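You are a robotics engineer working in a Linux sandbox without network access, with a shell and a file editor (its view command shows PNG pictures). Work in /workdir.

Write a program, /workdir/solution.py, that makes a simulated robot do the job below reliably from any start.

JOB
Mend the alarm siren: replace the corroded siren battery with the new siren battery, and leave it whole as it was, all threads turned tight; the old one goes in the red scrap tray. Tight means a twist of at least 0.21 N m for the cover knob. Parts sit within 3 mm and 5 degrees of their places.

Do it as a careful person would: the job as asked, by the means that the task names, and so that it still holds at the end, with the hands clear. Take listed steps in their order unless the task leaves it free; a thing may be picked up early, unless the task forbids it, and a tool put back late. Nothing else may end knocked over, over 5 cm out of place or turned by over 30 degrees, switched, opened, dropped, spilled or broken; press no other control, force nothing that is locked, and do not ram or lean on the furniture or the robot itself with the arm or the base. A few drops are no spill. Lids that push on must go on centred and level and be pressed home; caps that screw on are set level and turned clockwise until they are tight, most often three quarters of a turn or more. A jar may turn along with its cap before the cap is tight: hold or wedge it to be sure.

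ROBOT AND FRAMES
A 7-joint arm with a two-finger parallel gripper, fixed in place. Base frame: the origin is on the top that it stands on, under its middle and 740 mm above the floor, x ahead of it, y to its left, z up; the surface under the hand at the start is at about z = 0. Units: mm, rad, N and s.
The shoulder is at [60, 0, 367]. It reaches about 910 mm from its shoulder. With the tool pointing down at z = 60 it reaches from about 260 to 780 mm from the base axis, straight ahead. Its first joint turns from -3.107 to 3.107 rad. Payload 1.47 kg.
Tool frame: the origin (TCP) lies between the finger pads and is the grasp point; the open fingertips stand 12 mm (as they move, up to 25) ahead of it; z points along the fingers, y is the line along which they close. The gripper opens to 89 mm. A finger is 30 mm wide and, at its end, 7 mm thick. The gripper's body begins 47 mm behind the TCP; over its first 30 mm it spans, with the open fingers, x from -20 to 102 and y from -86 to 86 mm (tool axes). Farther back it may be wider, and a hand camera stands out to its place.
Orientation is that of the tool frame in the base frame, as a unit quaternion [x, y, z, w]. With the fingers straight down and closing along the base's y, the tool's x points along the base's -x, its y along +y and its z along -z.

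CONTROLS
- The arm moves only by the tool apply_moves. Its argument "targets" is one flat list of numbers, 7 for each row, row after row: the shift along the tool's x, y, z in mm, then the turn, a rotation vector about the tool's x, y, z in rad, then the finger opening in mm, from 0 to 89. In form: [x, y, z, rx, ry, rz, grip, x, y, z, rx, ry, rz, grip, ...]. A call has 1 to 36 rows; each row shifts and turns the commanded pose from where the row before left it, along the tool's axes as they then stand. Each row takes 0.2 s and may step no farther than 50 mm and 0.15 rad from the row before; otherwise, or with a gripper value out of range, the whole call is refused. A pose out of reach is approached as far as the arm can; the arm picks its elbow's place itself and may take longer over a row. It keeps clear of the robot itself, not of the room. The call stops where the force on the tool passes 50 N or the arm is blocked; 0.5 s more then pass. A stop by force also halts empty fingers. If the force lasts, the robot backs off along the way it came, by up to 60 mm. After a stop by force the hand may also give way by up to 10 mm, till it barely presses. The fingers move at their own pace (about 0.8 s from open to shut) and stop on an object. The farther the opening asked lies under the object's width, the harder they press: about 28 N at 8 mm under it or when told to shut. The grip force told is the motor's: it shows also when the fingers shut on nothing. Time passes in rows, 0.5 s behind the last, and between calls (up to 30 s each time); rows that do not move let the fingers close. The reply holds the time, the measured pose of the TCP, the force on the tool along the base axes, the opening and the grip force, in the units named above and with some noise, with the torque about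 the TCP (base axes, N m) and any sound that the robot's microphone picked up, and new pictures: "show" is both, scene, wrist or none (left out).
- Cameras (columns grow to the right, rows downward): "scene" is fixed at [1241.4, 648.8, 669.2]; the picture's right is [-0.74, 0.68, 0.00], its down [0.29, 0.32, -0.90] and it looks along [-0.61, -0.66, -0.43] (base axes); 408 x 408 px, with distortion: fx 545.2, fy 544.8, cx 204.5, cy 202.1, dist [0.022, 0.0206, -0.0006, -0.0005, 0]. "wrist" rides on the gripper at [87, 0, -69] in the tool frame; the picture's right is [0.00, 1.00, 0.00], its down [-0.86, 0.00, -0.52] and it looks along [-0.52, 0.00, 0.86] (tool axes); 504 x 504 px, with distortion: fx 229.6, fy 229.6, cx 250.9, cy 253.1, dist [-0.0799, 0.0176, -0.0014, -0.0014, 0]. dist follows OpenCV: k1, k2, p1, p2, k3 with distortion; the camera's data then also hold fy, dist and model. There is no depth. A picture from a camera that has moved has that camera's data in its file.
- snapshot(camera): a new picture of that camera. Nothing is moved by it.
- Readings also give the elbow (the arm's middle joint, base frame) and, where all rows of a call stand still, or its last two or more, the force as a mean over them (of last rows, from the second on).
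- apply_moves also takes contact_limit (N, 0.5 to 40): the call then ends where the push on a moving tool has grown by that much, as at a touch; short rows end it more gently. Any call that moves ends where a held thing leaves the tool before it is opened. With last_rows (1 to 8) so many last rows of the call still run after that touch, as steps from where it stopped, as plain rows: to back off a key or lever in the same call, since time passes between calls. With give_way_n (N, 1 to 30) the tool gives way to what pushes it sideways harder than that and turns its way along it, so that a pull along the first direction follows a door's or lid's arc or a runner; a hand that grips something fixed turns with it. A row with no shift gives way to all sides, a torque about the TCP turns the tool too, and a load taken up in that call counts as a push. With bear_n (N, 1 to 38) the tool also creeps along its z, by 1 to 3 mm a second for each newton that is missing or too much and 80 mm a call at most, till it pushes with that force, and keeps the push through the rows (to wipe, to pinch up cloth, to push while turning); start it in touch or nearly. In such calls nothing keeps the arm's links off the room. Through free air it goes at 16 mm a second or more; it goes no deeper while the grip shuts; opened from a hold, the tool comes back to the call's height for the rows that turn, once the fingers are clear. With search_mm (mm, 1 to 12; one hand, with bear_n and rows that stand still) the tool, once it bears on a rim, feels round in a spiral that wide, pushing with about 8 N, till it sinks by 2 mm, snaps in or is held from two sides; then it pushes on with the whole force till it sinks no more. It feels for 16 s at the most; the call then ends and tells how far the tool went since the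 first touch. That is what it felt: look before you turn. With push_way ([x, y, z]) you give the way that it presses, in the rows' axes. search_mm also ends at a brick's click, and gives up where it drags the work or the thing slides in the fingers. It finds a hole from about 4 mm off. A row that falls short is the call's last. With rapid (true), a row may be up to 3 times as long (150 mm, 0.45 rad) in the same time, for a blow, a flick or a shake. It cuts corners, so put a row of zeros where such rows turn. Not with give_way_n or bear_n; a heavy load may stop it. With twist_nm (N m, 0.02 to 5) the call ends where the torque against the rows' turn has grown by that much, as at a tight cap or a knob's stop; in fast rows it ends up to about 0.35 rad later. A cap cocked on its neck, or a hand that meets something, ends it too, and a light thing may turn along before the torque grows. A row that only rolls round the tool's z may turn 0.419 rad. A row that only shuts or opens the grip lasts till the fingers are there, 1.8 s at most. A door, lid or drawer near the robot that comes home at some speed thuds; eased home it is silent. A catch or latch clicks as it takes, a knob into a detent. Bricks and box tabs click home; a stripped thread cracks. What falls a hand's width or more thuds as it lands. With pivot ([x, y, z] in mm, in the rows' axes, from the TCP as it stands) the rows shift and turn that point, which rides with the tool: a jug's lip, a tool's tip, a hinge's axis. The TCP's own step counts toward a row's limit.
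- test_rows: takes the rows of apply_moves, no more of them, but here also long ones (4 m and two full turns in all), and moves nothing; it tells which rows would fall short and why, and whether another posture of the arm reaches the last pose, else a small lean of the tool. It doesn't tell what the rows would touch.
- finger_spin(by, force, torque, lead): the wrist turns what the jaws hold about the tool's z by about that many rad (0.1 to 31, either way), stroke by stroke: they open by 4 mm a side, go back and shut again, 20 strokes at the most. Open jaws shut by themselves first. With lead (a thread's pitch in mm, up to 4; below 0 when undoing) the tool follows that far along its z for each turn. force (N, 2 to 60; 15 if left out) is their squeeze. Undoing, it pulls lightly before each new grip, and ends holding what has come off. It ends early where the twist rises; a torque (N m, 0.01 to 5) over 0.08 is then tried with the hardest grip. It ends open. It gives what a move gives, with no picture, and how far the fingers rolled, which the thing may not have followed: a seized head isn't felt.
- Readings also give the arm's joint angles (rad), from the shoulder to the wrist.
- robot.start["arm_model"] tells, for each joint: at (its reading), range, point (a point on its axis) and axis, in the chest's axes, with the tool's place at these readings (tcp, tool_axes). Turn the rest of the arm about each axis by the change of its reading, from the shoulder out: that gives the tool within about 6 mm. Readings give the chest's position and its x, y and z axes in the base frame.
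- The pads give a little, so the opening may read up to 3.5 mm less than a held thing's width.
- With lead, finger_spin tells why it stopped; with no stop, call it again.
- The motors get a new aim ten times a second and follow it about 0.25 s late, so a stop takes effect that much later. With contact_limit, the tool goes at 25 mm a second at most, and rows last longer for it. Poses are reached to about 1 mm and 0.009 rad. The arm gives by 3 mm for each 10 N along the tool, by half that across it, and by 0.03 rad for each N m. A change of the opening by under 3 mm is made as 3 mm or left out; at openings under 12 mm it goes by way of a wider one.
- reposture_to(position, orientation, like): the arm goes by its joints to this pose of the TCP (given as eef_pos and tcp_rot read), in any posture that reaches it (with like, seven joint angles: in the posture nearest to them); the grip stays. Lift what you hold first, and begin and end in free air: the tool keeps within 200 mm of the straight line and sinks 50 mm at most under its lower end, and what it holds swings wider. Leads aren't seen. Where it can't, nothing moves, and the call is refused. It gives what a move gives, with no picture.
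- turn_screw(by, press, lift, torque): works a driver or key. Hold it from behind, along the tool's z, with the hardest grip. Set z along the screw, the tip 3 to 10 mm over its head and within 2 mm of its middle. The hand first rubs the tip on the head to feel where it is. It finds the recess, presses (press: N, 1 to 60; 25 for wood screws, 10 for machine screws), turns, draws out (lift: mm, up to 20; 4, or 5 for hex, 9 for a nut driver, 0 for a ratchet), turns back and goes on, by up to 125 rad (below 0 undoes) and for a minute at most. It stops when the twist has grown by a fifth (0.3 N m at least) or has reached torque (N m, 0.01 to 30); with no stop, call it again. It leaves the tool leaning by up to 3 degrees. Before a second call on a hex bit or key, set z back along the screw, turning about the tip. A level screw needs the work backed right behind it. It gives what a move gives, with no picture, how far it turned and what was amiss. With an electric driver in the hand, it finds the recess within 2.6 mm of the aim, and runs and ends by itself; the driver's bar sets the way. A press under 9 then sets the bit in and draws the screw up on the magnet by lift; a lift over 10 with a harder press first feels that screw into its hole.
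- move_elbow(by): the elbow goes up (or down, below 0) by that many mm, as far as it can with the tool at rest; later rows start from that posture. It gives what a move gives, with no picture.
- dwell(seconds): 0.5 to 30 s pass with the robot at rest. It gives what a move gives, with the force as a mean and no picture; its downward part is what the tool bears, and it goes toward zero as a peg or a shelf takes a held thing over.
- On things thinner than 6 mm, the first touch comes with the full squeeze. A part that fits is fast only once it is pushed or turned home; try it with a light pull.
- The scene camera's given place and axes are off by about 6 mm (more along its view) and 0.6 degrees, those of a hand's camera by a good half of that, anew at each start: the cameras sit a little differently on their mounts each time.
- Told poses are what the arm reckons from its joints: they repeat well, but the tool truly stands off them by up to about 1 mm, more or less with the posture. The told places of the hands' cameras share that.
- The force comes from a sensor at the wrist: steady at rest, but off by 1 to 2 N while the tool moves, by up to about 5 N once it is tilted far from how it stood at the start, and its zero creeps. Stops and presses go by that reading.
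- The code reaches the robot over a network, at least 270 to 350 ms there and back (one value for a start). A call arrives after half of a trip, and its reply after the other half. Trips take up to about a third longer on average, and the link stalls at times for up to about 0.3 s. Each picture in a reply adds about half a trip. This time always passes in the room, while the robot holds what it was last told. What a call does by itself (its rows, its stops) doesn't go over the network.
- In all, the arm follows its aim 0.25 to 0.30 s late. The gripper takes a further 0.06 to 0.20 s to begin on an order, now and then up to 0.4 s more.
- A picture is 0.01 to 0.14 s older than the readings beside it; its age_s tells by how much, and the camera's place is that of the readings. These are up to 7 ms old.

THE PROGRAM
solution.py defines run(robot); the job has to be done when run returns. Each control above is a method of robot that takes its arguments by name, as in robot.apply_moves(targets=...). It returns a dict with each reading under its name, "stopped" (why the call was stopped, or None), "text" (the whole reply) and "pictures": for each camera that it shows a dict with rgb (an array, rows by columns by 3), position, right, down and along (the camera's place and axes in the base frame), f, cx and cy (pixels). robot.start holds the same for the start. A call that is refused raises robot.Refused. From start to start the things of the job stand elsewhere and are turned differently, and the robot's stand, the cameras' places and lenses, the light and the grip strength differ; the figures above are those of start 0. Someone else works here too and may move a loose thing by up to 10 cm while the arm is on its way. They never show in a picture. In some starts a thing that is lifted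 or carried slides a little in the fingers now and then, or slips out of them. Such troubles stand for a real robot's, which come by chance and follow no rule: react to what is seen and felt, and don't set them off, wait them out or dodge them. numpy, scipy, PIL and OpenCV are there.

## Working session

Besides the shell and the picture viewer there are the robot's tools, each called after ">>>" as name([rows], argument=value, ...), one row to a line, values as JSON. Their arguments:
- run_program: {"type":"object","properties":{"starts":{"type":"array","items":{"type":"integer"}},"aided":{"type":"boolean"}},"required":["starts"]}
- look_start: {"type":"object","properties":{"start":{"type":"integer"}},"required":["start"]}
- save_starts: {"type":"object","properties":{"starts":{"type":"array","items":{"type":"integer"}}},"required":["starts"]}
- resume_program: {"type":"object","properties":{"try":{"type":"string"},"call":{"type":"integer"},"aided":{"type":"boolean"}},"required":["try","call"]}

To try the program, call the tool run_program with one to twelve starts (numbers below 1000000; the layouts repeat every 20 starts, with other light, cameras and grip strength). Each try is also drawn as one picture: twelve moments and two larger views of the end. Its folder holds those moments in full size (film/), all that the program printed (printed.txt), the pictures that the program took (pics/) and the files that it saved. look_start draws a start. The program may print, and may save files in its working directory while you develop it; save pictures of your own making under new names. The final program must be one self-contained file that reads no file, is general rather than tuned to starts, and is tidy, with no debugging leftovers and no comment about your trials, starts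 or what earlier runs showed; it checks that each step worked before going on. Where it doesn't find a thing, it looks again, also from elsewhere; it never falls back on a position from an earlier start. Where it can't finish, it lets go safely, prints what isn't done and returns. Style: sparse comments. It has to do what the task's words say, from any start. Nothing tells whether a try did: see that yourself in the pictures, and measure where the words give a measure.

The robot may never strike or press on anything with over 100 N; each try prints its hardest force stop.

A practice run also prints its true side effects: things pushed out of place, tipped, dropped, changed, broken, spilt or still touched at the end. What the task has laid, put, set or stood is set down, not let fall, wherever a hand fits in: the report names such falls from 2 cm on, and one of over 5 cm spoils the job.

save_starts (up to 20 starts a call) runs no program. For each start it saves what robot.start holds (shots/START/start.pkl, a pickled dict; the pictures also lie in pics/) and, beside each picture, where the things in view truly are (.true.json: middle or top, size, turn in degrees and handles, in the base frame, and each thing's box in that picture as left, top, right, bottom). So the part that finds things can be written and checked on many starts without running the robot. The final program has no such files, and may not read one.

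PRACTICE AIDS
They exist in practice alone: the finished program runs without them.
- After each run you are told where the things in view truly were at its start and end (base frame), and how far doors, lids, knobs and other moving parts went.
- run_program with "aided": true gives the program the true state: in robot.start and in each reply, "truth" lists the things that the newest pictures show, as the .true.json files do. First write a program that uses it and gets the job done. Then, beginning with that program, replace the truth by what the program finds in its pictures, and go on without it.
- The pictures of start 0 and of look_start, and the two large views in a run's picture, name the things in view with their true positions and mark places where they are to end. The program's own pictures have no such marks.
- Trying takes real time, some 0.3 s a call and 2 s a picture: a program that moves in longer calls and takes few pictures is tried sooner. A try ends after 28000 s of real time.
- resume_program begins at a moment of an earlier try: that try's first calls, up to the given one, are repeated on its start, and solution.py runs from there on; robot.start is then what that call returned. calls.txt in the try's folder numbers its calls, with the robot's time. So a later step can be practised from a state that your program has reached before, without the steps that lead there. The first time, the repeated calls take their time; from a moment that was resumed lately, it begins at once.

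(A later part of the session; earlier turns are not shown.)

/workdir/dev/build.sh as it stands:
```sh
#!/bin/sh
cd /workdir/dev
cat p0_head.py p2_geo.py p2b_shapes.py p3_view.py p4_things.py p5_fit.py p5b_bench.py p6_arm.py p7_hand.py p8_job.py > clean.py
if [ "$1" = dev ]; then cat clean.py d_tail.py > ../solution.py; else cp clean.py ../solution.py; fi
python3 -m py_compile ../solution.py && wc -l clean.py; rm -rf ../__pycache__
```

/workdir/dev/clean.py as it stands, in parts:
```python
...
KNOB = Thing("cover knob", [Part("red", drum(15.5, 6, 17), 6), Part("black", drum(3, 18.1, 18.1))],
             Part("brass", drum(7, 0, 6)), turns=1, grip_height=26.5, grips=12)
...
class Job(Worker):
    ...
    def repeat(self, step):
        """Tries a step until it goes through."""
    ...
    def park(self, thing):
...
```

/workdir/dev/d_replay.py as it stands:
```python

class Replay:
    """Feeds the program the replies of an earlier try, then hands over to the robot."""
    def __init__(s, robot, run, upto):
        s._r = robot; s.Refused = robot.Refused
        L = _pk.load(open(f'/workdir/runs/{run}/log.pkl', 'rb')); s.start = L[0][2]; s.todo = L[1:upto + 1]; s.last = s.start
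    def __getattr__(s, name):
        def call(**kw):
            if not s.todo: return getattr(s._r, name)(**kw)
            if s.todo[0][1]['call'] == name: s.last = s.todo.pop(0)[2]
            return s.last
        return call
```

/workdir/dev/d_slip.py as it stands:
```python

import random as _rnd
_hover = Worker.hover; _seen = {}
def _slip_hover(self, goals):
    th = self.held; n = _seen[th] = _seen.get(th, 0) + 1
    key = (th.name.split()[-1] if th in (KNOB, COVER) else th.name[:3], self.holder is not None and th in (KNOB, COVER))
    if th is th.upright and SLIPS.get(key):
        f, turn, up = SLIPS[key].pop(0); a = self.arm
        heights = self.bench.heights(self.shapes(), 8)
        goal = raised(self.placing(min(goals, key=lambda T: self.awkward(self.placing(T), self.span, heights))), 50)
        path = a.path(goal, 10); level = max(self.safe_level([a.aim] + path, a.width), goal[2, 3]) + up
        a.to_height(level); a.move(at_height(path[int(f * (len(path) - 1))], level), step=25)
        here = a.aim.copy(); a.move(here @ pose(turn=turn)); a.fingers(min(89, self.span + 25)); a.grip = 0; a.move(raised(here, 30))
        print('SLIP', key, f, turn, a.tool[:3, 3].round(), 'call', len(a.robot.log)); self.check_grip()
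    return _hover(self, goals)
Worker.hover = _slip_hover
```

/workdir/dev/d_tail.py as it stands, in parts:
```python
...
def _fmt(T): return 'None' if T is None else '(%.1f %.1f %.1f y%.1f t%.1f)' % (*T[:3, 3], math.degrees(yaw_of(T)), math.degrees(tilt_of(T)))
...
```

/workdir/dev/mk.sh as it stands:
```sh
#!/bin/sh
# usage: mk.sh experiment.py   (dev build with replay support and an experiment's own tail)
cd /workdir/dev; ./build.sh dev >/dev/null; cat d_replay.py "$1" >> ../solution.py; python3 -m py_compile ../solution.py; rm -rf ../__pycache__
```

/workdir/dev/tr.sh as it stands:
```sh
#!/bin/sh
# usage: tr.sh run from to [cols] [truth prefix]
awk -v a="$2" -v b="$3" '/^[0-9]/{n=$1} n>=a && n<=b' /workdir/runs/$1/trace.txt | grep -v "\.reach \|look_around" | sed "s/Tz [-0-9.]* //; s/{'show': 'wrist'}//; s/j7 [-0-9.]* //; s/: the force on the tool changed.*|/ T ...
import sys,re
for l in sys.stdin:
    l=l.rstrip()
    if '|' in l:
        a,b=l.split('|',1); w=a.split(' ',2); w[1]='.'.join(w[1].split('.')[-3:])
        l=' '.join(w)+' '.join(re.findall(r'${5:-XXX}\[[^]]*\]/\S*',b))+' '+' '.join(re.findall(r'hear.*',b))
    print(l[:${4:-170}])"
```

>>> run_program(starts=[200,201,203,205,206,207,215,216,217,218,219,202])

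```text
start 200: the program ran to its end; ended at 871 s after 235 calls; force stops 0; side effects: none; picture: runs/029_start200/film.png
truly, at the start (base frame, mm): new siren battery middle [597.0, -183.0, 22.0], turned -51.0 degrees; siren cover middle [400.0, -210.0, 59.0], turned 180.0 degrees; cover knob middle [338.0, -210.0, 85.0], turned 180.0 degrees; scrap top [740.0, -210.0, 4.0], turned 180.0 degrees; leaflet middle [343.0, -475.0, 133.0], turned -164.0 degrees
truly, at the end (base frame, mm): siren cover middle [400.0, -210.0, 59.0], turned 180.0 degrees; cover knob middle [338.0, -210.0, 85.0], turned 111.0 degrees; corroded siren battery middle [731.0, -209.0, 26.0], turned -107.0 degrees; scrap top [740.0, -210.0, 4.0], turned 180.0 degrees; red scrap tray middle [740.0, -210.0, 15.0], turned 180.0 degrees
   FOUND corroded battery posture 0 (456.8 -209.8 24.3 y-97.2 t9.6)
Trying again: the corroded battery slipped out of the fingers.
   FOUND siren cover posture 0 (428.6 51.8 0.0 y150.4 t0.0)
Trying again: the siren cover slipped out of the fingers.
   FOUND cover knob posture 0 (592.4 -68.5 0.0 y-4.2 t0.0)
knob height -0.3352503064110124
The siren is mended, and the corroded battery is in the scrap tray.

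start 201: the program ran to its end; ended at 714 s after 181 calls; force stops 0; side effects: none; picture: runs/029_start201/film.png
truly, at the start (base frame, mm): new siren battery middle [556.0, -71.0, 22.0], turned -150.0 degrees; siren cover middle [450.0, -260.0, 59.0], turned 180.0 degrees; cover knob middle [388.0, -260.0, 85.0], turned 180.0 degrees; scrap top [722.0, -236.0, 4.0], turned 15.0 degrees; red scrap tray middle [722.0, -236.0, 15.0], turned 15.0 degrees; leaflet middle [521.0, -519.0, 133.0], turned -163.0 degrees
truly, at the end (base frame, mm): siren cover middle [450.0, -260.0, 59.0], turned 180.0 degrees; cover knob middle [388.0, -260.0, 85.0], turned -59.0 degrees; corroded siren battery middle [724.0, -236.0, 26.0], turned -109.0 degrees; scrap top [722.0, -236.0, 4.0], turned 15.0 degrees; red scrap tray middle [722.0, -236.0, 15.0], turned 15.0 degrees; leaflet middle [521.0, -519.0, 133.0], turned -163.0 degrees
feel_in [ 505.4 -258.6   58.9]
knob height -0.290697233247883
The siren is mended, and the corroded battery is in the scrap tray.

start 203: the program ran to its end; ended at 831 s after 229 calls; force stops 0; side effects: none; picture: runs/029_start203/film.png
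truly, at the start (base frame, mm): new siren battery middle [186.0, 508.0, 22.0], turned 137.0 degrees; siren cover middle [310.0, 350.0, 59.0], turned -90.0 degrees; cover knob middle [310.0, 288.0, 85.0], turned -90.0 degrees; scrap top [257.0, 648.0, 4.0], turned 60.0 degrees
truly, at the end (base frame, mm): siren cover middle [310.0, 350.0, 59.0], turned -90.0 degrees; cover knob middle [310.0, 288.0, 85.0], turned -119.0 degrees; corroded siren battery middle [258.0, 648.0, 19.0], turned -31.0 degrees; scrap top [258.0, 649.0, 4.0], turned 61.0 degrees; red scrap tray middle [258.0, 649.0, 15.0], turned 61.0 degrees
   FOUND corroded battery posture 2 (240.3 540.7 0.0 y112.9 t0.0)
Trying again: the corroded battery has tipped over.
   FOUND siren cover posture 0 (81.5 348.5 0.0 y-81.8 t0.0)
Trying again: the siren cover slipped out of the fingers.
   FOUND cover knob posture 0 (95.9 567.5 0.0 y0.2 t0.0)
knob height -0.047863338133097955
The siren is mended, and the corroded battery is in the scrap tray.

start 205: the program ran to its end; ended at 782 s after 203 calls; force stops 0; side effects: none; picture: runs/029_start205/film.png
truly, at the start (base frame, mm): new siren battery middle [433.0, 403.0, 22.0], turned -164.0 degrees; siren cover middle [396.0, 170.0, 59.0], turned -135.0 degrees; cover knob middle [352.0, 126.0, 85.0], turned -135.0 degrees; scrap top [636.0, 410.0, 4.0], turned -135.0 degrees; red scrap tray middle [636.0, 410.0, 15.0], turned -135.0 degrees; leaflet middle [615.0, -45.0, 133.0], turned -139.0 degrees
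truly, at the end (base frame, mm): siren cover middle [396.0, 170.0, 59.0], turned -135.0 degrees; cover knob middle [352.0, 126.0, 85.0], turned -77.0 degrees; corroded siren battery middle [619.0, 408.0, 26.0], turned -99.0 degrees; scrap top [636.0, 410.0, 4.0], turned -135.0 degrees; red scrap tray middle [636.0, 410.0, 15.0], turned -135.0 degrees
   FOUND cover knob posture 0 (496.3 331.4 0.0 y-41.7 t0.0)
knob height -0.5580134999742512
The siren is mended, and the corroded battery is in the scrap tray.

start 206: the program ran to its end; ended at 703 s after 178 calls; force stops 0; side effects: none; picture: runs/029_start206/film.png
truly, at the start (base frame, mm): new siren battery middle [665.0, -357.0, 22.0], turned 137.0 degrees; siren cover middle [450.0, -310.0, 59.0], turned 180.0 degrees; cover knob middle [388.0, -310.0, 85.0], turned 180.0 degrees; scrap top [790.0, -310.0, 4.0], turned 180.0 degrees; leaflet middle [377.0, -561.0, 133.0], turned 179.0 degrees
truly, at the end (base frame, mm): siren cover middle [450.0, -310.0, 59.0], turned 180.0 degrees; cover knob middle [388.0, -310.0, 85.0], turned -29.0 degrees; corroded siren battery middle [767.0, -302.0, 26.0], turned -113.0 degrees; scrap top [790.0, -310.0, 4.0], turned 180.0 degrees; red scrap tray middle [790.0, -310.0, 15.0], turned 180.0 degrees
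feel_in [ 505.1 -309.2   58.4]
knob height 0.5155569871430998
The siren is mended, and the corroded battery is in the scrap tray.

start 207: the program ran to its end; ended at 721 s after 185 calls; force stops 0; side effects: none; picture: runs/029_start207/film.png
truly, at the start (base frame, mm): new siren battery middle [679.0, -276.0, 22.0], turned -118.0 degrees; siren cover middle [450.0, -260.0, 59.0], turned 180.0 degrees; cover knob middle [388.0, -260.0, 85.0], turned 180.0 degrees; scrap top [682.0, -107.0, 4.0], turned -22.0 degrees; red scrap tray middle [682.0, -107.0, 15.0], turned -22.0 degrees
truly, at the end (base frame, mm): siren cover middle [449.0, -261.0, 59.0], turned 180.0 degrees; cover knob middle [388.0, -260.0, 85.0], turned -4.0 degrees; corroded siren battery middle [682.0, -109.0, 26.0], turned -144.0 degrees; scrap top [682.0, -107.0, 4.0], turned -22.0 degrees; red scrap tray middle [682.0, -107.0, 15.0], turned -22.0 degrees
knob height -0.4365395279061772
The siren is mended, and the corroded battery is in the scrap tray.

start 215: the program ran to its end; ended at 738 s after 183 calls; force stops 0; side effects: none; picture: runs/029_start215/film.png
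truly, at the start (base frame, mm): new siren battery middle [541.0, -76.0, 22.0], turned 137.0 degrees; siren cover middle [300.0, -210.0, 59.0], turned 180.0 degrees; cover knob middle [238.0, -210.0, 85.0], turned 180.0 degrees; scrap top [640.0, -210.0, 4.0], turned 180.0 degrees; leaflet middle [399.0, -433.0, 133.0], turned -174.0 degrees; red scrap tray middle [640.0, -210.0, 15.0], turned 180.0 degrees
truly, at the end (base frame, mm): siren cover middle [300.0, -209.0, 59.0], turned -180.0 degrees; cover knob middle [238.0, -210.0, 85.0], turned -73.0 degrees; corroded siren battery middle [642.0, -214.0, 26.0], turned -155.0 degrees; scrap top [640.0, -210.0, 4.0], turned 180.0 degrees; red scrap tray middle [640.0, -210.0, 15.0], turned 180.0 degrees; leaflet middle [399.0, -433.0, 133.0], turned -174.0 degrees
feel_in [ 354.8 -210.1   59.4]
knob height -0.2061291793798148
The siren is mended, and the corroded battery is in the scrap tray.

start 216: the program ran to its end; ended at 687 s after 181 calls; force stops 0; side effects: none; picture: runs/029_start216/film.png
truly, at the start (base frame, mm): new siren battery middle [605.0, -218.0, 22.0], turned -109.0 degrees; siren cover middle [400.0, -210.0, 59.0], turned 180.0 degrees; cover knob middle [338.0, -210.0, 85.0], turned 180.0 degrees; scrap top [740.0, -210.0, 4.0], turned 180.0 degrees; leaflet middle [446.0, -453.0, 133.0], turned -165.0 degrees; red scrap tray middle [740.0, -210.0, 15.0], turned 180.0 degrees
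truly, at the end (base frame, mm): siren cover middle [400.0, -210.0, 59.0], turned 180.0 degrees; cover knob middle [338.0, -210.0, 85.0], turned 121.0 degrees; corroded siren battery middle [731.0, -209.0, 26.0], turned -107.0 degrees; scrap top [740.0, -210.0, 4.0], turned 180.0 degrees; red scrap tray middle [740.0, -210.0, 15.0], turned 180.0 degrees; leaflet middle [446.0, -453.0, 133.0], turned -165.0 degrees
knob height 0.04758062865853674
The siren is mended, and the corroded battery is in the scrap tray.

start 217: the program ran to its end; ended at 726 s after 187 calls; force stops 0; side effects: none; picture: runs/029_start217/film.png
truly, at the start (base frame, mm): new siren battery middle [524.0, -197.0, 22.0], turned -1.0 degrees; siren cover middle [350.0, -260.0, 59.0], turned 180.0 degrees; cover knob middle [288.0, -260.0, 85.0], turned -180.0 degrees; scrap top [690.0, -260.0, 4.0], turned -180.0 degrees; leaflet middle [336.0, -527.0, 133.0], turned -165.0 degrees
truly, at the end (base frame, mm): siren cover middle [350.0, -260.0, 59.0], turned 180.0 degrees; cover knob middle [288.0, -260.0, 85.0], turned -35.0 degrees; corroded siren battery middle [690.0, -263.0, 26.0], turned -157.0 degrees; scrap top [690.0, -260.0, 4.0], turned 180.0 degrees; red scrap tray middle [690.0, -260.0, 15.0], turned 180.0 degrees
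knob height -0.7732109083141125
The siren is mended, and the corroded battery is in the scrap tray.

start 218: the program ran to its end; ended at 766 s after 192 calls; force stops 0; side effects: none; picture: runs/029_start218/film.png
truly, at the start (base frame, mm): new siren battery middle [530.0, -215.0, 22.0], turned 121.0 degrees; siren cover middle [350.0, -310.0, 59.0], turned 180.0 degrees; cover knob middle [288.0, -310.0, 85.0], turned 180.0 degrees; scrap top [643.0, -286.0, 4.0], turned -178.0 degrees; leaflet middle [328.0, -609.0, 133.0], turned -174.0 degrees
truly, at the end (base frame, mm): siren cover middle [350.0, -311.0, 59.0], turned 180.0 degrees; cover knob middle [288.0, -310.0, 85.0], turned -43.0 degrees; corroded siren battery middle [644.0, -289.0, 26.0], turned -161.0 degrees; scrap top [643.0, -286.0, 4.0], turned -178.0 degrees; red scrap tray middle [643.0, -286.0, 15.0], turned -178.0 degrees
feel_in [ 405.7 -311.    59.4]
feel_in [ 287.6 -310.7  108.1]
knob height -0.032153863981363884
The siren is mended, and the corroded battery is in the scrap tray.

start 219: the program ran to its end; ended at 750 s after 179 calls; force stops 0; side effects: none; picture: runs/029_start219/film.png
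truly, at the start (base frame, mm): new siren battery middle [541.0, -334.0, 22.0], turned -159.0 degrees; siren cover middle [350.0, -310.0, 59.0], turned 180.0 degrees; cover knob middle [288.0, -310.0, 85.0], turned 180.0 degrees; scrap top [690.0, -310.0, 4.0], turned 180.0 degrees; red scrap tray middle [690.0, -310.0, 15.0], turned 180.0 degrees
truly, at the end (base frame, mm): siren cover middle [350.0, -310.0, 59.0], turned 180.0 degrees; cover knob middle [288.0, -310.0, 85.0], turned -30.0 degrees; corroded siren battery middle [692.0, -311.0, 26.0], turned -116.0 degrees; scrap top [690.0, -310.0, 4.0], turned 180.0 degrees; red scrap tray middle [690.0, -310.0, 15.0], turned 180.0 degrees
knob height -0.5612679882421929
The siren is mended, and the corroded battery is in the scrap tray.

start 202: the program ran to its end; ended at 794 s after 207 calls; force stops 0; side effects: none; picture: runs/029_start202/film.png
truly, at the start (base frame, mm): new siren battery middle [555.0, -166.0, 22.0], turned -170.0 degrees; siren cover middle [250.0, -310.0, 59.0], turned 180.0 degrees; cover knob middle [188.0, -310.0, 85.0], turned 180.0 degrees; scrap top [481.0, -325.0, 4.0], turned 67.0 degrees; red scrap tray middle [481.0, -325.0, 15.0], turned 67.0 degrees
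truly, at the end (base frame, mm): siren cover middle [249.0, -311.0, 59.0], turned 180.0 degrees; cover knob middle [188.0, -310.0, 85.0], turned -141.0 degrees; corroded siren battery middle [481.0, -328.0, 26.0], turned -172.0 degrees; scrap top [481.0, -325.0, 4.0], turned 67.0 degrees; red scrap tray middle [481.0, -325.0, 15.0], turned 67.0 degrees; leaflet middle [361.0, -628.0, 133.0], turned 179.0 degrees
   FOUND new battery posture 0 (554.7 -163.8 0.0 y-79.5 t0.0)
   FOUND cover knob posture 0 (371.7 -136.6 0.0 y-21.0 t0.0)
knob height -0.366274558093437
The siren is mended, and the corroded battery is in the scrap tray.
```

```bash
cd /workdir/dev; for r in 029_start200 029_start203 026_start112 016_start10 016_start7; do echo == $r; grep -B4 "left the tool" ../runs/$r/trace.txt | grep -v follow | sed 's/\[[-0-9., ]*\] F/F/; s/Tz.*w /w /; s/j7 [-0-9.]*//' | cut -c1-190; done
```

```text
== 029_start200
72 scrap.take.straddle t330 [454.7, -210.3, 58.9] yaw-90.2 F [-0.6, -0.5, 1.0] w 51.6  {'contact_limit': 5}   | 
73 scrap.take.straddle.unmoved t331 [454.7, -210.3, 58.9] yaw-90.2 F [-0.7, -0.5, 0.9] w 51.6  {'show': 'wrist'}   | 
74 scrap.take.fingers t333 [454.5, -210.3, 58.8] yaw-90.1 F [-0.3, -0.3, 0.9] w 30.0     | 
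75 scrap.hover.travel.go t336 [454.3, -210.4, 107.5] yaw-90.1 F [-0.7, -0.2, 0.9] w the measured one | 
--
141 fit.take.straddle t467 [400.6, 20.1, 86.2] yaw-0.2 F [-1.3, 0.1, 0.8] w 63.2  {'contact_limit': 5}   | 
142 fit.take.straddle.unmoved t468 [400.3, 19.9, 86.1] yaw-0.3 F [-1.0, 0.0, 0.6] w 63.2  {'show': 'wrist'}   | 
143 fit.take.fingers t470 [400.3, 20.0, 86.1] yaw-0.2 F [-0.9, 0.3, 0.8] w 43.9     | 
144 fit.hover.travel.go t476 [400.8, 20.0, 195.1] yaw-0.3 F [-1.1, -0.1, 0.7] w the measured one | 
== 029_start203
76 scrap.take.straddle.unmoved t328 [309.7, 404.5, 58.5] yaw0.5 F [0.4, 0.3, 0.3] w 51.7  {'show': 'wrist'}   | 
77 scrap.take.fingers t330 [309.8, 404.5, 58.5] yaw0.5 F [0.2, 0.0, 0.5] w 29.9     | 
78 scrap.hover.travel.go t333 [309.8, 404.8, 106.6] yaw0.5 F [0.9, 0.5, -1.6] w 29.9  {'contact_limit': 12}   | 
79 scrap.hover.travel.go t335 [283.0, 529.2, 106.3] yaw14.6 F [0.7, 0.4, -0.4] w the measured one | 
--
135 fit.take.straddle t457 [75.6, 347.8, 85.7] yaw90.1 F [0.6, 0.6, 0.4] w 63.2  {'contact_limit': 5}   | 
136 fit.take.straddle.unmoved t458 [75.6, 347.7, 85.9] yaw90.1 F [0.6, 0.5, 0.5] w 63.2  {'show': 'wrist'}   | 
137 fit.take.fingers t460 [75.0, 347.6, 86.1] yaw90.0 F [0.6, -0.2, 1.9] w 44.0     | 
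138 fit.hover.travel.go t463 [75.3, 347.4, 132.7] yaw90.0 F [0.8, 0.6, 0.7] w the measured one | 
== 026_start112
74 scrap.take.straddle.unmoved t333 [454.5, -209.1, 59.0] yaw-90.1 F [-0.2, -0.5, 0.1] w 51.6  {'show': 'wrist'}   | 
75 scrap.take.fingers t334 [454.5, -209.0, 59.1] yaw-89.7 F [0.1, -0.1, 0.1] w 30.0     | 
76 scrap.hover.travel.go t337 [454.6, -209.0, 107.5] yaw-89.7 F [0.0, -0.4, -1.6] w 30.0  {'contact_limit': 12}   | 
77 scrap.hover.travel.go t339 [613.8, -208.5, 108.0] yaw-47.5 F [-0.3, -0.3, 0.1] w the measured one | 
== 016_start10
52 park.take.straddle t290 [537.2, 99.2, 102.1] yaw45.1 F [0.1, -0.4, -0.2] w 74.7  {'show': 'wrist'}   | new[491, 319, 22]/-177/0 sir[537, 99, 59]/-135/0 cov[396, -65, 9]/-173/0 red[684, 32
53 park.take.fingers t292 [537.2, 99.4, 102.1] yaw45.0 F [-0.4, 0.1, -0.1] w 44.0     | 
54 park.hover.travel.go t297 [536.7, 99.1, 194.0] yaw45.1 F [0.0, -0.3, -2.5] w 44.0  {'contact_limit': 12}   | 
55 park.hover.travel.go t300 [361.8, 213.5, 194.6] yaw45.0 F [-0.7, -0.1, -0.1] w the measured one |  heard: thud
== 016_start7
27 unscrew.spin t126 [387.2, -259.4, 106.4] yaw160.4 F [0.1, -0.7, -0.3] w 45.6  {'by': -28, 'force': 20, 'lead': -1.0} -15.882  | 
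28 unscrew.spin t201 [387.6, -259.3, 108.8] yaw160.9 F [0.2, -1.0, -0.2] w 44.8  {'by': -28, 'force': 20, 'lead': -1.0} -15.708  | 
29 unscrew.spin t245 [386.9, -259.4, 115.8] yaw161.4 F [0.3, -0.5, -0.5] w 29.6  {'by': -28, 'force': 20, 'lead': -1.0} -9.425 it has come off its thread and is still held | 
30 park.hover.travel.go t247 [386.8, -259.1, 134.5] yaw161.4 F [0.3, -0.6, -0.8] w 29.6  {'contact_limit': 12}   | 
31 park.hover.travel.go t253 [236.7, -295.5, 134.6] yaw-53.1 F [0.5, -0.9, -0.3] w the measured one |  heard: thud
```

View /workdir/runs/029_start203/film.png

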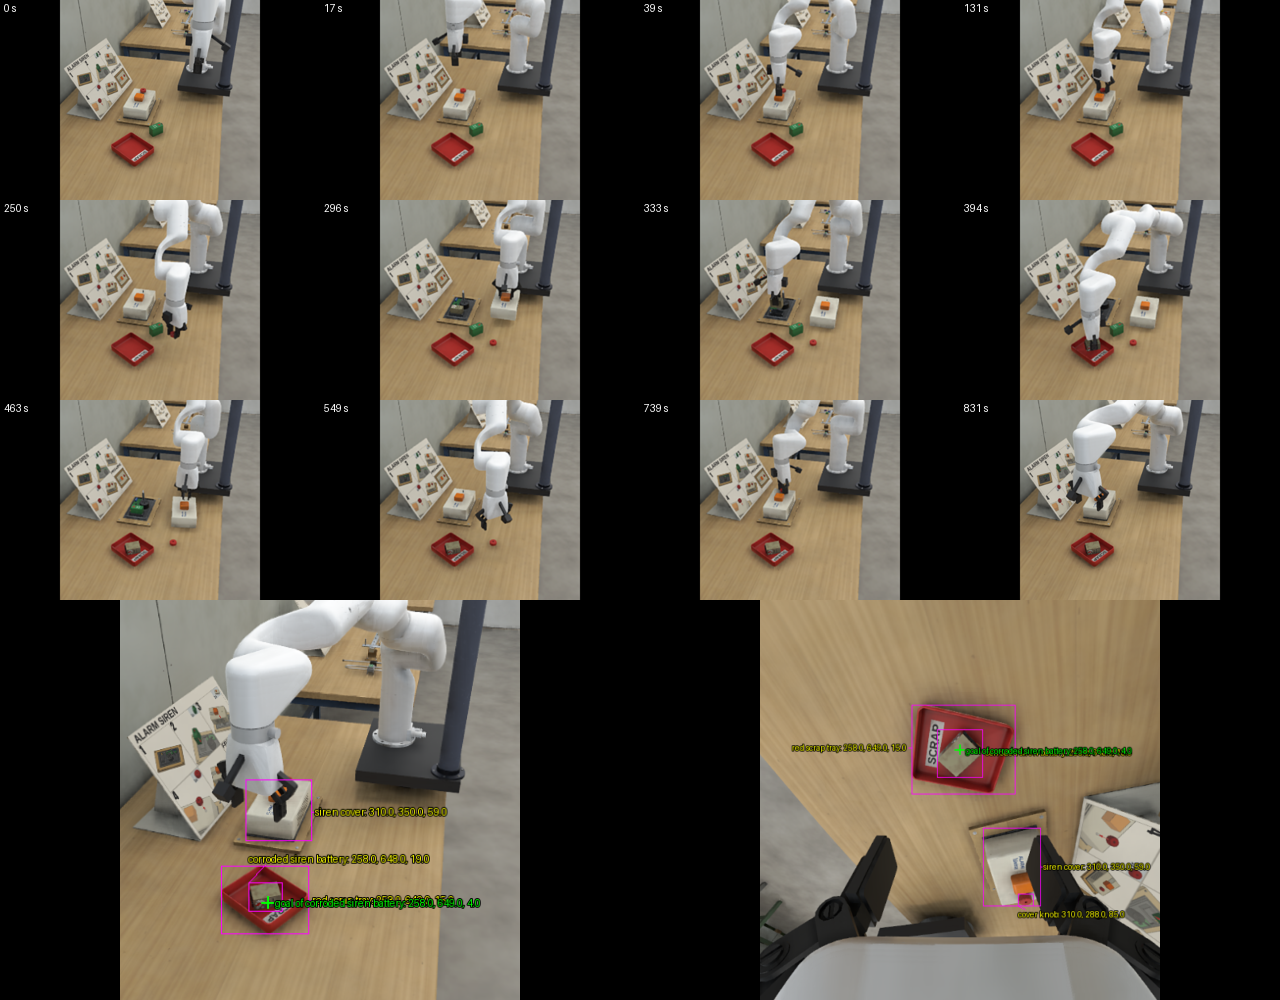

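```bash
cd /workdir/dev; cat > e11.py <<'E'
PICS = 170
SLIPS = {('knob', False): []}
def _run(robot):
    job = Job(robot)
    rnd = _rnd.Random(int(abs(robot.start['eef_pos'][0]) * 10))
    for s in (job.survey, job.unscrew): job.repeat(s)
    for k in range(3):
        SLIPS[('knob', False)].append((rnd.uniform(0.3, 1.0), (rnd.uniform(-.15, .15), rnd.uniform(-.15, .15), 0), 0 if k == 0 else 45))
        job.repeat(lambda: job.park(KNOB))
        print('parked', _fmt(job.place[KNOB]), [(t['centre'], t['tilt']) for t in job.arm.reply['truth'] if 'knob' in t['name']], 'call', len(robot.log))
E
cat d_slip.py e11.py > e11x.py; ./mk.sh e11x.py
```

```text
(no output)
```

>>> run_program(starts=[300,303,305,309], aided=true)

```text
start 300: the program ran to its end; ended at 753 s after 263 calls; force stops 0; side effects: none; picture: runs/030_start300/film.png
truly, at the start (base frame, mm): new siren battery middle [597.0, -183.0, 22.0], turned -51.0 degrees; siren cover middle [400.0, -210.0, 59.0], turned 180.0 degrees; cover knob middle [338.0, -210.0, 85.0], turned -180.0 degrees; scrap top [740.0, -210.0, 4.0], turned -180.0 degrees; leaflet middle [343.0, -475.0, 133.0], turned -164.0 degrees
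truly, at the end (base frame, mm): new siren battery middle [597.0, -183.0, 22.0], turned -51.0 degrees; siren cover middle [400.0, -210.0, 59.0], turned 180.0 degrees; cover knob middle [585.0, -56.0, 9.0], turned -159.0 degrees; scrap top [740.0, -210.0, 4.0], turned -180.0 degrees; red scrap tray middle [740.0, -210.0, 15.0], turned -180.0 degrees
SLIP ('knob', False) 0.6451636686183786 (0.050176889632659094, 0.08281619559239209, 0) [ 494. -112.  179.] call 35
   FOUND cover knob posture 1 (451.2 -61.1 0.0 y171.2 t0.0) ([451.0, -61.0, 15.0], -98.0, 90)
Trying again: the cover knob has tipped over.
   FOUND cover knob posture 1 (503.7 -55.0 0.0 y-8.9 t0.0) ([504.0, -56.0, 15.0], 83.0, 90)
   FOUND cover knob posture 0 (597.8 -67.5 0.0 y7.6 t0.0) ([598.0, -68.0, 9.0], 151.0, 0)
parked (584.8 -56.3 0.0 y0.1 t0.0) [([585.0, -57.0, 9.0], 0)] call 122
SLIP ('knob', False) 0.8356921047688992 (-0.1439935113797186, 0.03651228836071066, 0) [584. -56. 152.] call 135
   FOUND cover knob posture 1 (442.8 47.1 0.0 y-151.8 t0.0) ([443.0, 47.0, 15.0], -61.0, 90)
Trying again: the cover knob has tipped over.
   FOUND cover knob posture 1 (504.1 40.0 0.0 y4.4 t0.0) ([505.0, 40.0, 15.0], 95.0, 90)
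   FOUND cover knob posture 0 (599.1 50.2 0.0 y15.7 t0.0) ([599.0, 50.0, 9.0], 118.0, 0)
parked (584.1 -55.6 0.0 y0.1 t0.0) [([585.0, -56.0, 9.0], 0)] call 221
SLIP ('knob', False) 0.6873180378057375 (-0.09125414031948063, 0.005674181074524581, 0) [584. -56. 152.] call 234
   FOUND cover knob posture 0 (557.1 -21.8 0.0 y-0.2 t0.0) ([557.0, -22.0, 9.0], -159.0, 0)
Trying again: the cover knob slipped out of the fingers.
parked (584.7 -55.9 0.0 y0.1 t0.0) [([585.0, -56.0, 9.0], 0)] call 264

start 303: the program ran to its end; ended at 1068 s after 392 calls; force stops 0; side effects: none; picture: runs/030_start303/film.png
truly, at the start (base frame, mm): new siren battery middle [186.0, 508.0, 22.0], turned 137.0 degrees; siren cover middle [310.0, 350.0, 59.0], turned -90.0 degrees; cover knob middle [310.0, 288.0, 85.0], turned -90.0 degrees; scrap top [257.0, 648.0, 4.0], turned 60.0 degrees
truly, at the end (base frame, mm): new siren battery middle [186.0, 508.0, 22.0], turned 137.0 degrees; siren cover middle [311.0, 351.0, 59.0], turned -90.0 degrees; cover knob middle [208.0, 366.0, 9.0], turned 122.0 degrees; scrap top [257.0, 648.0, 4.0], turned 60.0 degrees; red scrap tray middle [257.0, 648.0, 15.0], turned 60.0 degrees; leaflet middle [557.0, 263.0, 133.0], turned -95.0 degrees
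 0.34487729550901597 (0.12340755921183191, 0.08092146132985209, 0) [228. 385. 179.] call 38
   FOUND cover knob posture 0 (183.1 355.7 0.0 y30.6 t0.0) ([183.0, 356.0, 9.0], 1.0, 0)
Trying again: the cover knob slipped out of the fingers.
   FOUND cover knob posture 2 (207.2 366.2 0.0 y9.2 t0.0) ([208.0, 366.0, 9.0], 122.0, 180)
Trying again: the cover knob has tipped over.
   FOUND cover knob posture 2 (207.4 366.1 0.0 y18.6 t0.0) ([208.0, 366.0, 9.0], 122.0, 180)
   FOUND cover knob posture 2 (207.2 366.1 0.0 y1.4 t0.0) ([208.0, 366.0, 9.0], 122.0, 180)
   FOUND cover knob posture 2 (207.1 366.2 0.0 y1.9 t0.0) ([208.0, 366.0, 9.0], 122.0, 180)
Trying again: the fingers did not get around the cover knob.
   FOUND cover knob posture 2 (207.1 366.2 0.0 y2.1 t0.0) ([208.0, 366.0, 9.0], 122.0, 180)
   FOUND cover knob posture 2 (207.2 366.1 0.0 y14.7 t0.0) ([208.0, 366.0, 9.0], 122.0, 180)
   FOUND cover knob posture 2 (207.1 366.2 0.0 y36.1 t0.0) ([208.0, 366.0, 9.0], 122.0, 180)
Trying again: the fingers did not get around the cover knob.
   FOUND cover knob posture 2 (207.2 366.0 0.0 y15.5 t0.0) ([208.0, 366.0, 9.0], 122.0, 180)
   FOUND cover knob posture 2 (207.1 366.2 0.0 y7.8 t0.0) ([208.0, 366.0, 9.0], 122.0, 180)
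   FOUND cover knob posture 2 (207.1 366.1 0.0 y19.1 t0.0) ([208.0, 366.0, 9.0], 122.0, 180)
Trying again: the fingers did not get around the cover knob.
   FOUND cover knob posture 2 (207.2 366.2 0.0 y4.7 t0.0) ([208.0, 366.0, 9.0], 122.0, 180)
   FOUND cover knob posture 2 (207.2 366.1 0.0 y6.3 t0.0) ([208.0, 366.0, 9.0], 122.0, 180)
   FOUND cover knob posture 2 (207.2 366.2 0.0 y18.3 t0.0) ([208.0, 366.0, 9.0], 122.0, 180)
Traceback (most recent call last):
  File "solution.py", line 1297, in run
    try: _run(r)
         ~~~~^^^
  File "solution.py", line 1336, in _run
    job.repeat(lambda: job.park(KNOB))
    ~~~~~~~~~~^^^^^^^^^^^^^^^^^^^^^^^^
  File "solution.py", line 1042, in repeat
    self.stand_up(thing)
    ~~~~~~~~~~~~~^^^^^^^
  File "solution.py", line 1021, in stand_up
    self.tip_up(self.lying(thing))
    ~~~~~~~~~~~^^^^^^^^^^^^^^^^^^^
  File "solution.py", line 1008, in tip_up
    self.take(lying, [spot])
    ~~~~~~~~~^^^^^^^^^^^^^^^
  File "solution.py", line 883, in take
    self.straddle(thing, goals, grips)
    ~~~~~~~~~~~~~^^^^^^^^^^^^^^^^^^^^^
  File "solution.py", line 878, in straddle
    raise Hitch(f"the fingers did not get around the {thing.name}")
<run_path>.Hitch: the fingers did not get around the cover knob

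start 305: the program ran to its end; ended at 1148 s after 443 calls; force stops 0; side effects: none; picture: runs/030_start305/film.png
truly, at the start (base frame, mm): new siren battery middle [433.0, 404.0, 22.0], turned -164.0 degrees; siren cover middle [396.0, 170.0, 59.0], turned -135.0 degrees; cover knob middle [352.0, 126.0, 85.0], turned -135.0 degrees; scrap top [636.0, 410.0, 4.0], turned -135.0 degrees
truly, at the end (base frame, mm): new siren battery middle [433.0, 404.0, 22.0], turned -164.0 degrees; siren cover middle [396.0, 170.0, 59.0], turned -135.0 degrees; cover knob middle [495.0, 332.0, 9.0], turned 70.0 degrees; scrap top [637.0, 411.0, 4.0], turned -135.0 degrees; red scrap tray middle [637.0, 411.0, 15.0], turned -135.0 degrees; leaflet middle [615.0, -45.0, 133.0], turned -139.0 degrees
SLIP ('knob', False) 0.860473518568236 (-0.11322717812891664, 0.08358925949363435, 0) [473. 300. 178.] call 35
   FOUND cover knob posture 0 (477.8 323.3 0.0 y7.6 t0.0) ([477.0, 324.0, 9.0], 179.0, 0)
Trying again: the cover knob slipped out of the fingers.
parked (496.5 333.2 0.0 y-14.9 t0.0) [([496.0, 333.0, 9.0], 0)] call 62
SLIP ('knob', False) 0.6924860575507781 (-0.026443735878452113, 0.08534145786740702, 0) [497. 333. 151.] call 75
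   FOUND cover knob posture 2 (601.7 322.0 0.0 y5.1 t0.0) ([601.0, 322.0, 9.0], 45.0, 180)
Trying again: the cover knob has tipped over.
   FOUND cover knob posture 2 (601.5 322.1 0.0 y-31.7 t0.0) ([601.0, 322.0, 9.0], 45.0, 180)
   FOUND cover knob posture 2 (359.1 472.2 0.0 y5.2 t0.0)
   FOUND cover knob posture 1 (416.8 553.4 0.0 y56.7 t0.0) ([416.0, 553.0, 15.0], 148.0, 90)
   FOUND cover knob posture 1 (359.8 472.6 0.0 y57.0 t0.0) ([359.0, 473.0, 15.0], 147.0, 90)
   FOUND cover knob posture 0 (411.2 551.1 0.0 y-3.5 t0.0) ([411.0, 551.0, 9.0], 125.0, 0)
   FOUND cover knob posture 0 (411.1 551.1 0.0 y-2.1 t0.0) ([411.0, 551.0, 9.0], 125.0, 0)
parked (496.3 332.9 0.0 y-14.9 t0.0) [([496.0, 333.0, 9.0], 0)] call 258
SLIP ('knob', False) 0.778973623933483 (-0.11314888151737101, -0.1438197639207192, 0) [496. 332. 152.] call 271
   FOUND cover knob posture 2 (480.8 301.9 0.0 y-3.9 t0.0) ([480.0, 302.0, 9.0], 146.0, 180)
Trying again: the cover knob has tipped over.
   FOUND cover knob posture 2 (480.4 301.7 0.0 y26.4 t0.0) ([480.0, 302.0, 9.0], 146.0, 180)
   FOUND cover knob posture 2 (296.7 377.1 0.0 y-25.5 t0.0)
   FOUND cover knob posture 1 (348.3 459.9 0.0 y56.2 t0.0) ([348.0, 460.0, 15.0], -34.0, 90)
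   FOUND cover knob posture 1 (345.0 456.3 0.0 y79.5 t0.0) ([344.0, 456.0, 15.0], -10.0, 90)
   FOUND cover knob posture 0 (359.4 549.8 0.0 y2.6 t0.0) ([359.0, 550.0, 9.0], 58.0, 0)
parked (496.2 332.3 0.0 y-14.9 t0.0) [([495.0, 332.0, 9.0], 0)] call 444

start 309: the program ran to its end; ended at 761 s after 275 calls; force stops 0; side effects: sr knob is still touched; picture: runs/030_start309/film.png
truly, at the start (base frame, mm): new siren battery middle [544.0, -295.0, 22.0], turned -112.0 degrees; siren cover middle [350.0, -310.0, 59.0], turned 180.0 degrees; cover knob middle [288.0, -310.0, 85.0], turned 180.0 degrees; scrap top [690.0, -310.0, 4.0], turned 180.0 degrees
truly, at the end (base frame, mm): new siren battery middle [544.0, -295.0, 22.0], turned -112.0 degrees; siren cover middle [350.0, -310.0, 59.0], turned 180.0 degrees; cover knob middle [16.0, -542.0, 59.0], turned -145.0 degrees; scrap top [690.0, -310.0, 4.0], turned 180.0 degrees; leaflet middle [331.0, -596.0, 133.0], turned 175.0 degrees
SLIP ('knob', False) 0.7272058600428595 (0.0435488953380605, 0.06193144073553339, 0) [ 176. -326.  165.] call 39
   FOUND cover knob posture 0 (186.2 -209.5 0.0 y1.0 t0.0) ([186.0, -210.0, 9.0], 101.0, 0)
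Trying again: the cover knob slipped out of the fingers.
parked (132.4 -332.2 0.0 y-0.2 t0.0) [([132.0, -333.0, 9.0], 0)] call 78
SLIP ('knob', False) 0.3860702162823643 (-0.11198576519876971, -0.021968637247473, 0) [ 132. -332.  152.] call 93
   FOUND cover knob posture 2 (22.9 -424.8 0.0 y19.4 t0.0)
Trying again: the cover knob has tipped over.
   FOUND cover knob posture 2 (23.7 -440.0 0.0 y20.0 t0.0) ([24.0, -440.0, 9.0], -41.0, 180)
Trying again: the cover knob did not come down on its place.
   FOUND cover knob posture 2 (23.7 -440.0 0.0 y-0.0 t0.0)
Trying again: the cover knob did not come down on its place.
Trying again: the cover knob did not come down on its place.
   FOUND cover knob posture 2 (22.9 -446.8 0.0 y4.0 t0.0) ([23.0, -447.0, 9.0], 108.0, 180)
Trying again: the cover knob did not come down on its place.
   FOUND cover knob posture 2 (24.4 -439.3 0.0 y21.0 t0.0)
Traceback (most recent call last):
  File "solution.py", line 1297, in run
    try: _run(r)
         ~~~~^^^
  File "solution.py", line 1336, in _run
    job.repeat(lambda: job.park(KNOB))
    ~~~~~~~~~~^^^^^^^^^^^^^^^^^^^^^^^^
  File "solution.py", line 1042, in repeat
    self.stand_up(thing)
    ~~~~~~~~~~~~~^^^^^^^
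  File "solution.py", line 1021, in stand_up
    self.tip_up(self.lying(thing))
    ~~~~~~~~~~~^^^^^^^^^^^^^^^^^^^
  File "solution.py", line 1013, in tip_up
    self.lower(self.hover([spot @ TIPPED]))
    ~~~~~~~~~~^^^^^^^^^^^^^^^^^^^^^^^^^^^^^
  File "solution.py", line 1276, in inner
    r = f(self, *a, **k); after(self, r, *a, **k); return r
  File "solution.py", line 961, in lower
    raise Hitch(f"the {self.held.name} did not come down on its place")
<run_path>.Hitch: the cover knob did not come down on its place
```

```bash
cd /workdir/dev; ./tr.sh 030_start303 48 125 175 cov | cut -c1-175
```

```text
 FOUND cover knob posture 0 (183.1 355.7 0.0 y30.6 t0.0) ([183.0, 356.0, 9.0], 1.0, 0)
60 straddle.travel.go t315 [183.0, 355.4, 165.1] yaw-179.2 [0.002, 0.006] F [0.1, -0.3, -0.5] w 52.1  
61 park.take.straddle t316 [183.0, 355.6, 165.2] yaw-179.7 [0.002, 0.004] F [0.0, -0.3, -0.6] w 52.1 cov[183, 356, 9]/1/0 
 follow cover knob True m0.61 f1.00 (183.4 355.7 0.0 y30.6 t0.0)
62 take.straddle.go t321 [183.6, 355.7, 68.7] yaw-179.7 [0.002, 0.004] F [0.3, -0.2, -0.3] w 52.1 {cl6}  
63 park.take.straddle t322 [183.7, 355.5, 68.9] yaw-179.7 [0.002, 0.004] F [0.1, -0.3, -0.4] w 52.1 cov[183, 356, 9]/1/0 
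 follow cover knob True m0.88 f1.00 (183.1 355.5 0.0 y30.6 t0.0)
65 park.take.straddle t326 [183.2, 355.6, 25.9] yaw-179.1 [0.002, 0.002] F [0.1, 0.0, -0.6] w 52.1 {cl5}  
66 take.straddle.unmoved t327 [182.8, 355.3, 26.4] yaw-179.2 [-0.0, 0.002] F [-0.3, -0.2, -0.4] w 52.1 cov[183, 356, 9]/1/0 
 follow cover knob True m0.75 f0.99 (182.9 355.8 0.0 y30.6 t0.0)
67 park.take.fingers t329 [182.8, 355.3, 26.4] yaw-179.2 [-0.0, 0.002] F [-0.3, -0.3, -0.1] w 31.9  
68 hover.travel.go t333 [182.7, 355.2, 88.8] yaw-179.2 [-0.0, 0.002] F [0.0, -0.2, -0.9] w 31.9 {cl12}  
69 hover.travel.go t334 [143.2, 435.8, 88.8] yaw-179.7 [0.002, -0.004] F [-0.2, -0.2, -0.3] w 0.0 stopped in row 4: the held thing left the tool; the commanded pose is now the
70 travel.go.check_grip t336 [143.3, 435.5, 199.8] yaw-179.7 [0.002, -0.002] F [0.7, -0.4, -0.7] w 0.0  
 FOUND cover knob posture 2 (207.2 366.2 0.0 y9.2 t0.0) ([208.0, 366.0, 9.0], 122.0, 180)
87 straddle.travel.go t381 [207.0, 366.3, 166.1] yaw8.9 [0.002, 0.004] F [0.2, -0.2, -0.3] w 51.5  
88 tip_up.take.straddle t382 [206.9, 366.3, 165.9] yaw9.2 [0.002, 0.004] F [0.3, -0.2, -0.4] w 51.5 cov[208, 366, 9]/122/180 
 follow cover knob True m1.00 f0.69 (207.2 366.1 0.0 y9.2 t0.0)
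89 take.straddle.go t387 [207.2, 365.9, 69.5] yaw9.1 [-0.0, 0.002] F [0.2, -0.1, -0.3] w 51.5 {cl6}  
90 tip_up.take.straddle t388 [207.1, 365.8, 69.6] yaw9.2 [-0.0, 0.002] F [0.2, -0.1, -0.4] w 51.5 cov[208, 366, 9]/122/180 
 follow cover knob True m0.96 f0.31 (207.4 366.3 0.0 y9.2 t0.0)
94 tip_up.take.straddle t394 [207.2, 366.1, 36.4] yaw9.1 [0.0, -0.004] F [0.1, -0.1, -0.3] w 51.5 {cl5} stopped in row 6 TOUCH  
95 take.straddle.go t396 [207.2, 366.3, 86.5] yaw9.1 [-0.002, -0.004] F [-0.3, -0.1, -0.6] w 51.5  
96 tip_up.take.straddle t397 [207.2, 366.3, 86.5] yaw9.1 [-0.002, -0.004] F [-0.3, -0.1, -0.5] w 51.5 cov[208, 366, 9]/122/180 
 follow cover knob True m1.00 f0.62 (206.9 365.8 0.0 y9.2 t0.0)
97 straddle.travel.go t399 [207.0, 365.4, 165.1] yaw9.4 [0.0, 0.0] F [0.4, 0.0, -0.1] w 51.5  
98 tip_up.take.straddle t400 [206.8, 365.2, 164.7] yaw9.6 [-0.002, -0.0] F [0.1, -0.3, -0.6] w 51.5 cov[208, 366, 9]/122/180 
 follow cover knob True m1.00 f0.62 (206.9 366.2 0.0 y9.2 t0.0)
99 take.straddle.go t405 [205.8, 366.2, 68.5] yaw9.6 [-0.002, -0.0] F [0.1, -0.3, -0.1] w 51.5 {cl6}  
100 tip_up.take.straddle t406 [205.9, 365.9, 68.6] yaw9.6 [-0.002, -0.0] F [0.0, -0.4, -0.2] w 51.5 cov[208, 366, 9]/122/180 
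 follow cover knob True m0.93 f0.37 (206.9 366.2 0.0 y9.2 t0.0)
102 tip_up.take.straddle t410 [206.8, 365.9, 36.1] yaw9.1 [0.004, 0.0] F [-0.7, -0.7, 0.4] w 51.5 {cl5} stopped in row 5 TOUCH  
103 take.straddle.go t411 [207.4, 366.2, 86.4] yaw9.1 [0.0, 0.0] F [0.0, -0.3, -0.4] w 51.5  
 FOUND cover knob posture 2 (207.4 366.1 0.0 y18.6 t0.0) ([208.0, 366.0, 9.0], 122.0, 180)
113 straddle.travel.go t440 [207.0, 366.8, 164.1] yaw18.3 [-0.002, 0.002] F [0.0, -0.6, -0.5] w 51.5  
114 tip_up.take.straddle t442 [207.1, 366.8, 164.0] yaw18.4 [-0.004, 0.001] F [0.0, -0.7, -0.6] w 51.5 cov[208, 366, 9]/122/180 
 follow cover knob True m1.00 f0.69 (206.5 366.3 0.0 y18.6 t0.0)
115 take.straddle.go t446 [206.8, 366.5, 68.0] yaw18.4 [-0.004, -0.001] F [-0.1, -0.3, -0.5] w 51.5 {cl6}  
116 tip_up.take.straddle t448 [206.8, 366.5, 68.3] yaw18.4 [-0.004, 0.001] F [0.0, -0.5, -0.4] w 51.5 cov[208, 366, 9]/122/180 
 follow cover knob True m0.96 f0.44 (207.2 366.1 0.0 y18.6 t0.0)
118 tip_up.take.straddle t451 [207.9, 367.6, 34.4] yaw18.8 [0.003, -0.006] F [0.6, -0.7, 0.5] w 51.5 {cl5} stopped in row 5 TOUCH  
119 take.straddle.go t452 [207.0, 365.7, 84.0] yaw18.8 [0.003, -0.006] F [-0.2, -0.2, 0.0] w 51.5  
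120 tip_up.take.straddle t454 [207.3, 366.1, 83.9] yaw18.8 [0.003, -0.006] F [-0.1, -0.2, -0.3] w 51.5 cov[208, 366, 9]/122/180 
 follow cover knob True m0.96 f0.71 (207.2 366.1 0.0 y18.6 t0.0)
121 straddle.travel.go t455 [207.2, 366.0, 96.1] yaw18.8 [0.003, -0.006] F [0.0, -0.5, -0.4] w 51.5 {cl12}  
122 straddle.travel.go t457 [207.0, 366.2, 164.4] yaw18.8 [-0.001, 0.008] F [0.5, 0.0, -0.4] w 51.5  
123 tip_up.take.straddle t458 [206.7, 366.0, 164.7] yaw18.6 [-0.001, 0.006] F [0.2, -0.3, -0.6] w 51.5 cov[208, 366, 9]/122/180 
 follow cover knob True m1.00 f0.67 (206.8 366.2 0.0 y18.6 t0.0)
124 take.straddle.go t463 [207.2, 365.7, 69.0] yaw18.6 [0.004, -0.001] F [0.0, -0.4, -0.7] w 51.5 {cl6}  
125 tip_up.take.straddle t464 [207.1, 365.6, 68.9] yaw18.6 [0.004, -0.001] F [0.1, -0.4, -0.7] w 51.5 cov[208, 366, 9]/122/180 
 follow cover knob True m1.00 f0.51 (207.4 365.8 0.0 y18.6 t0.0)
```

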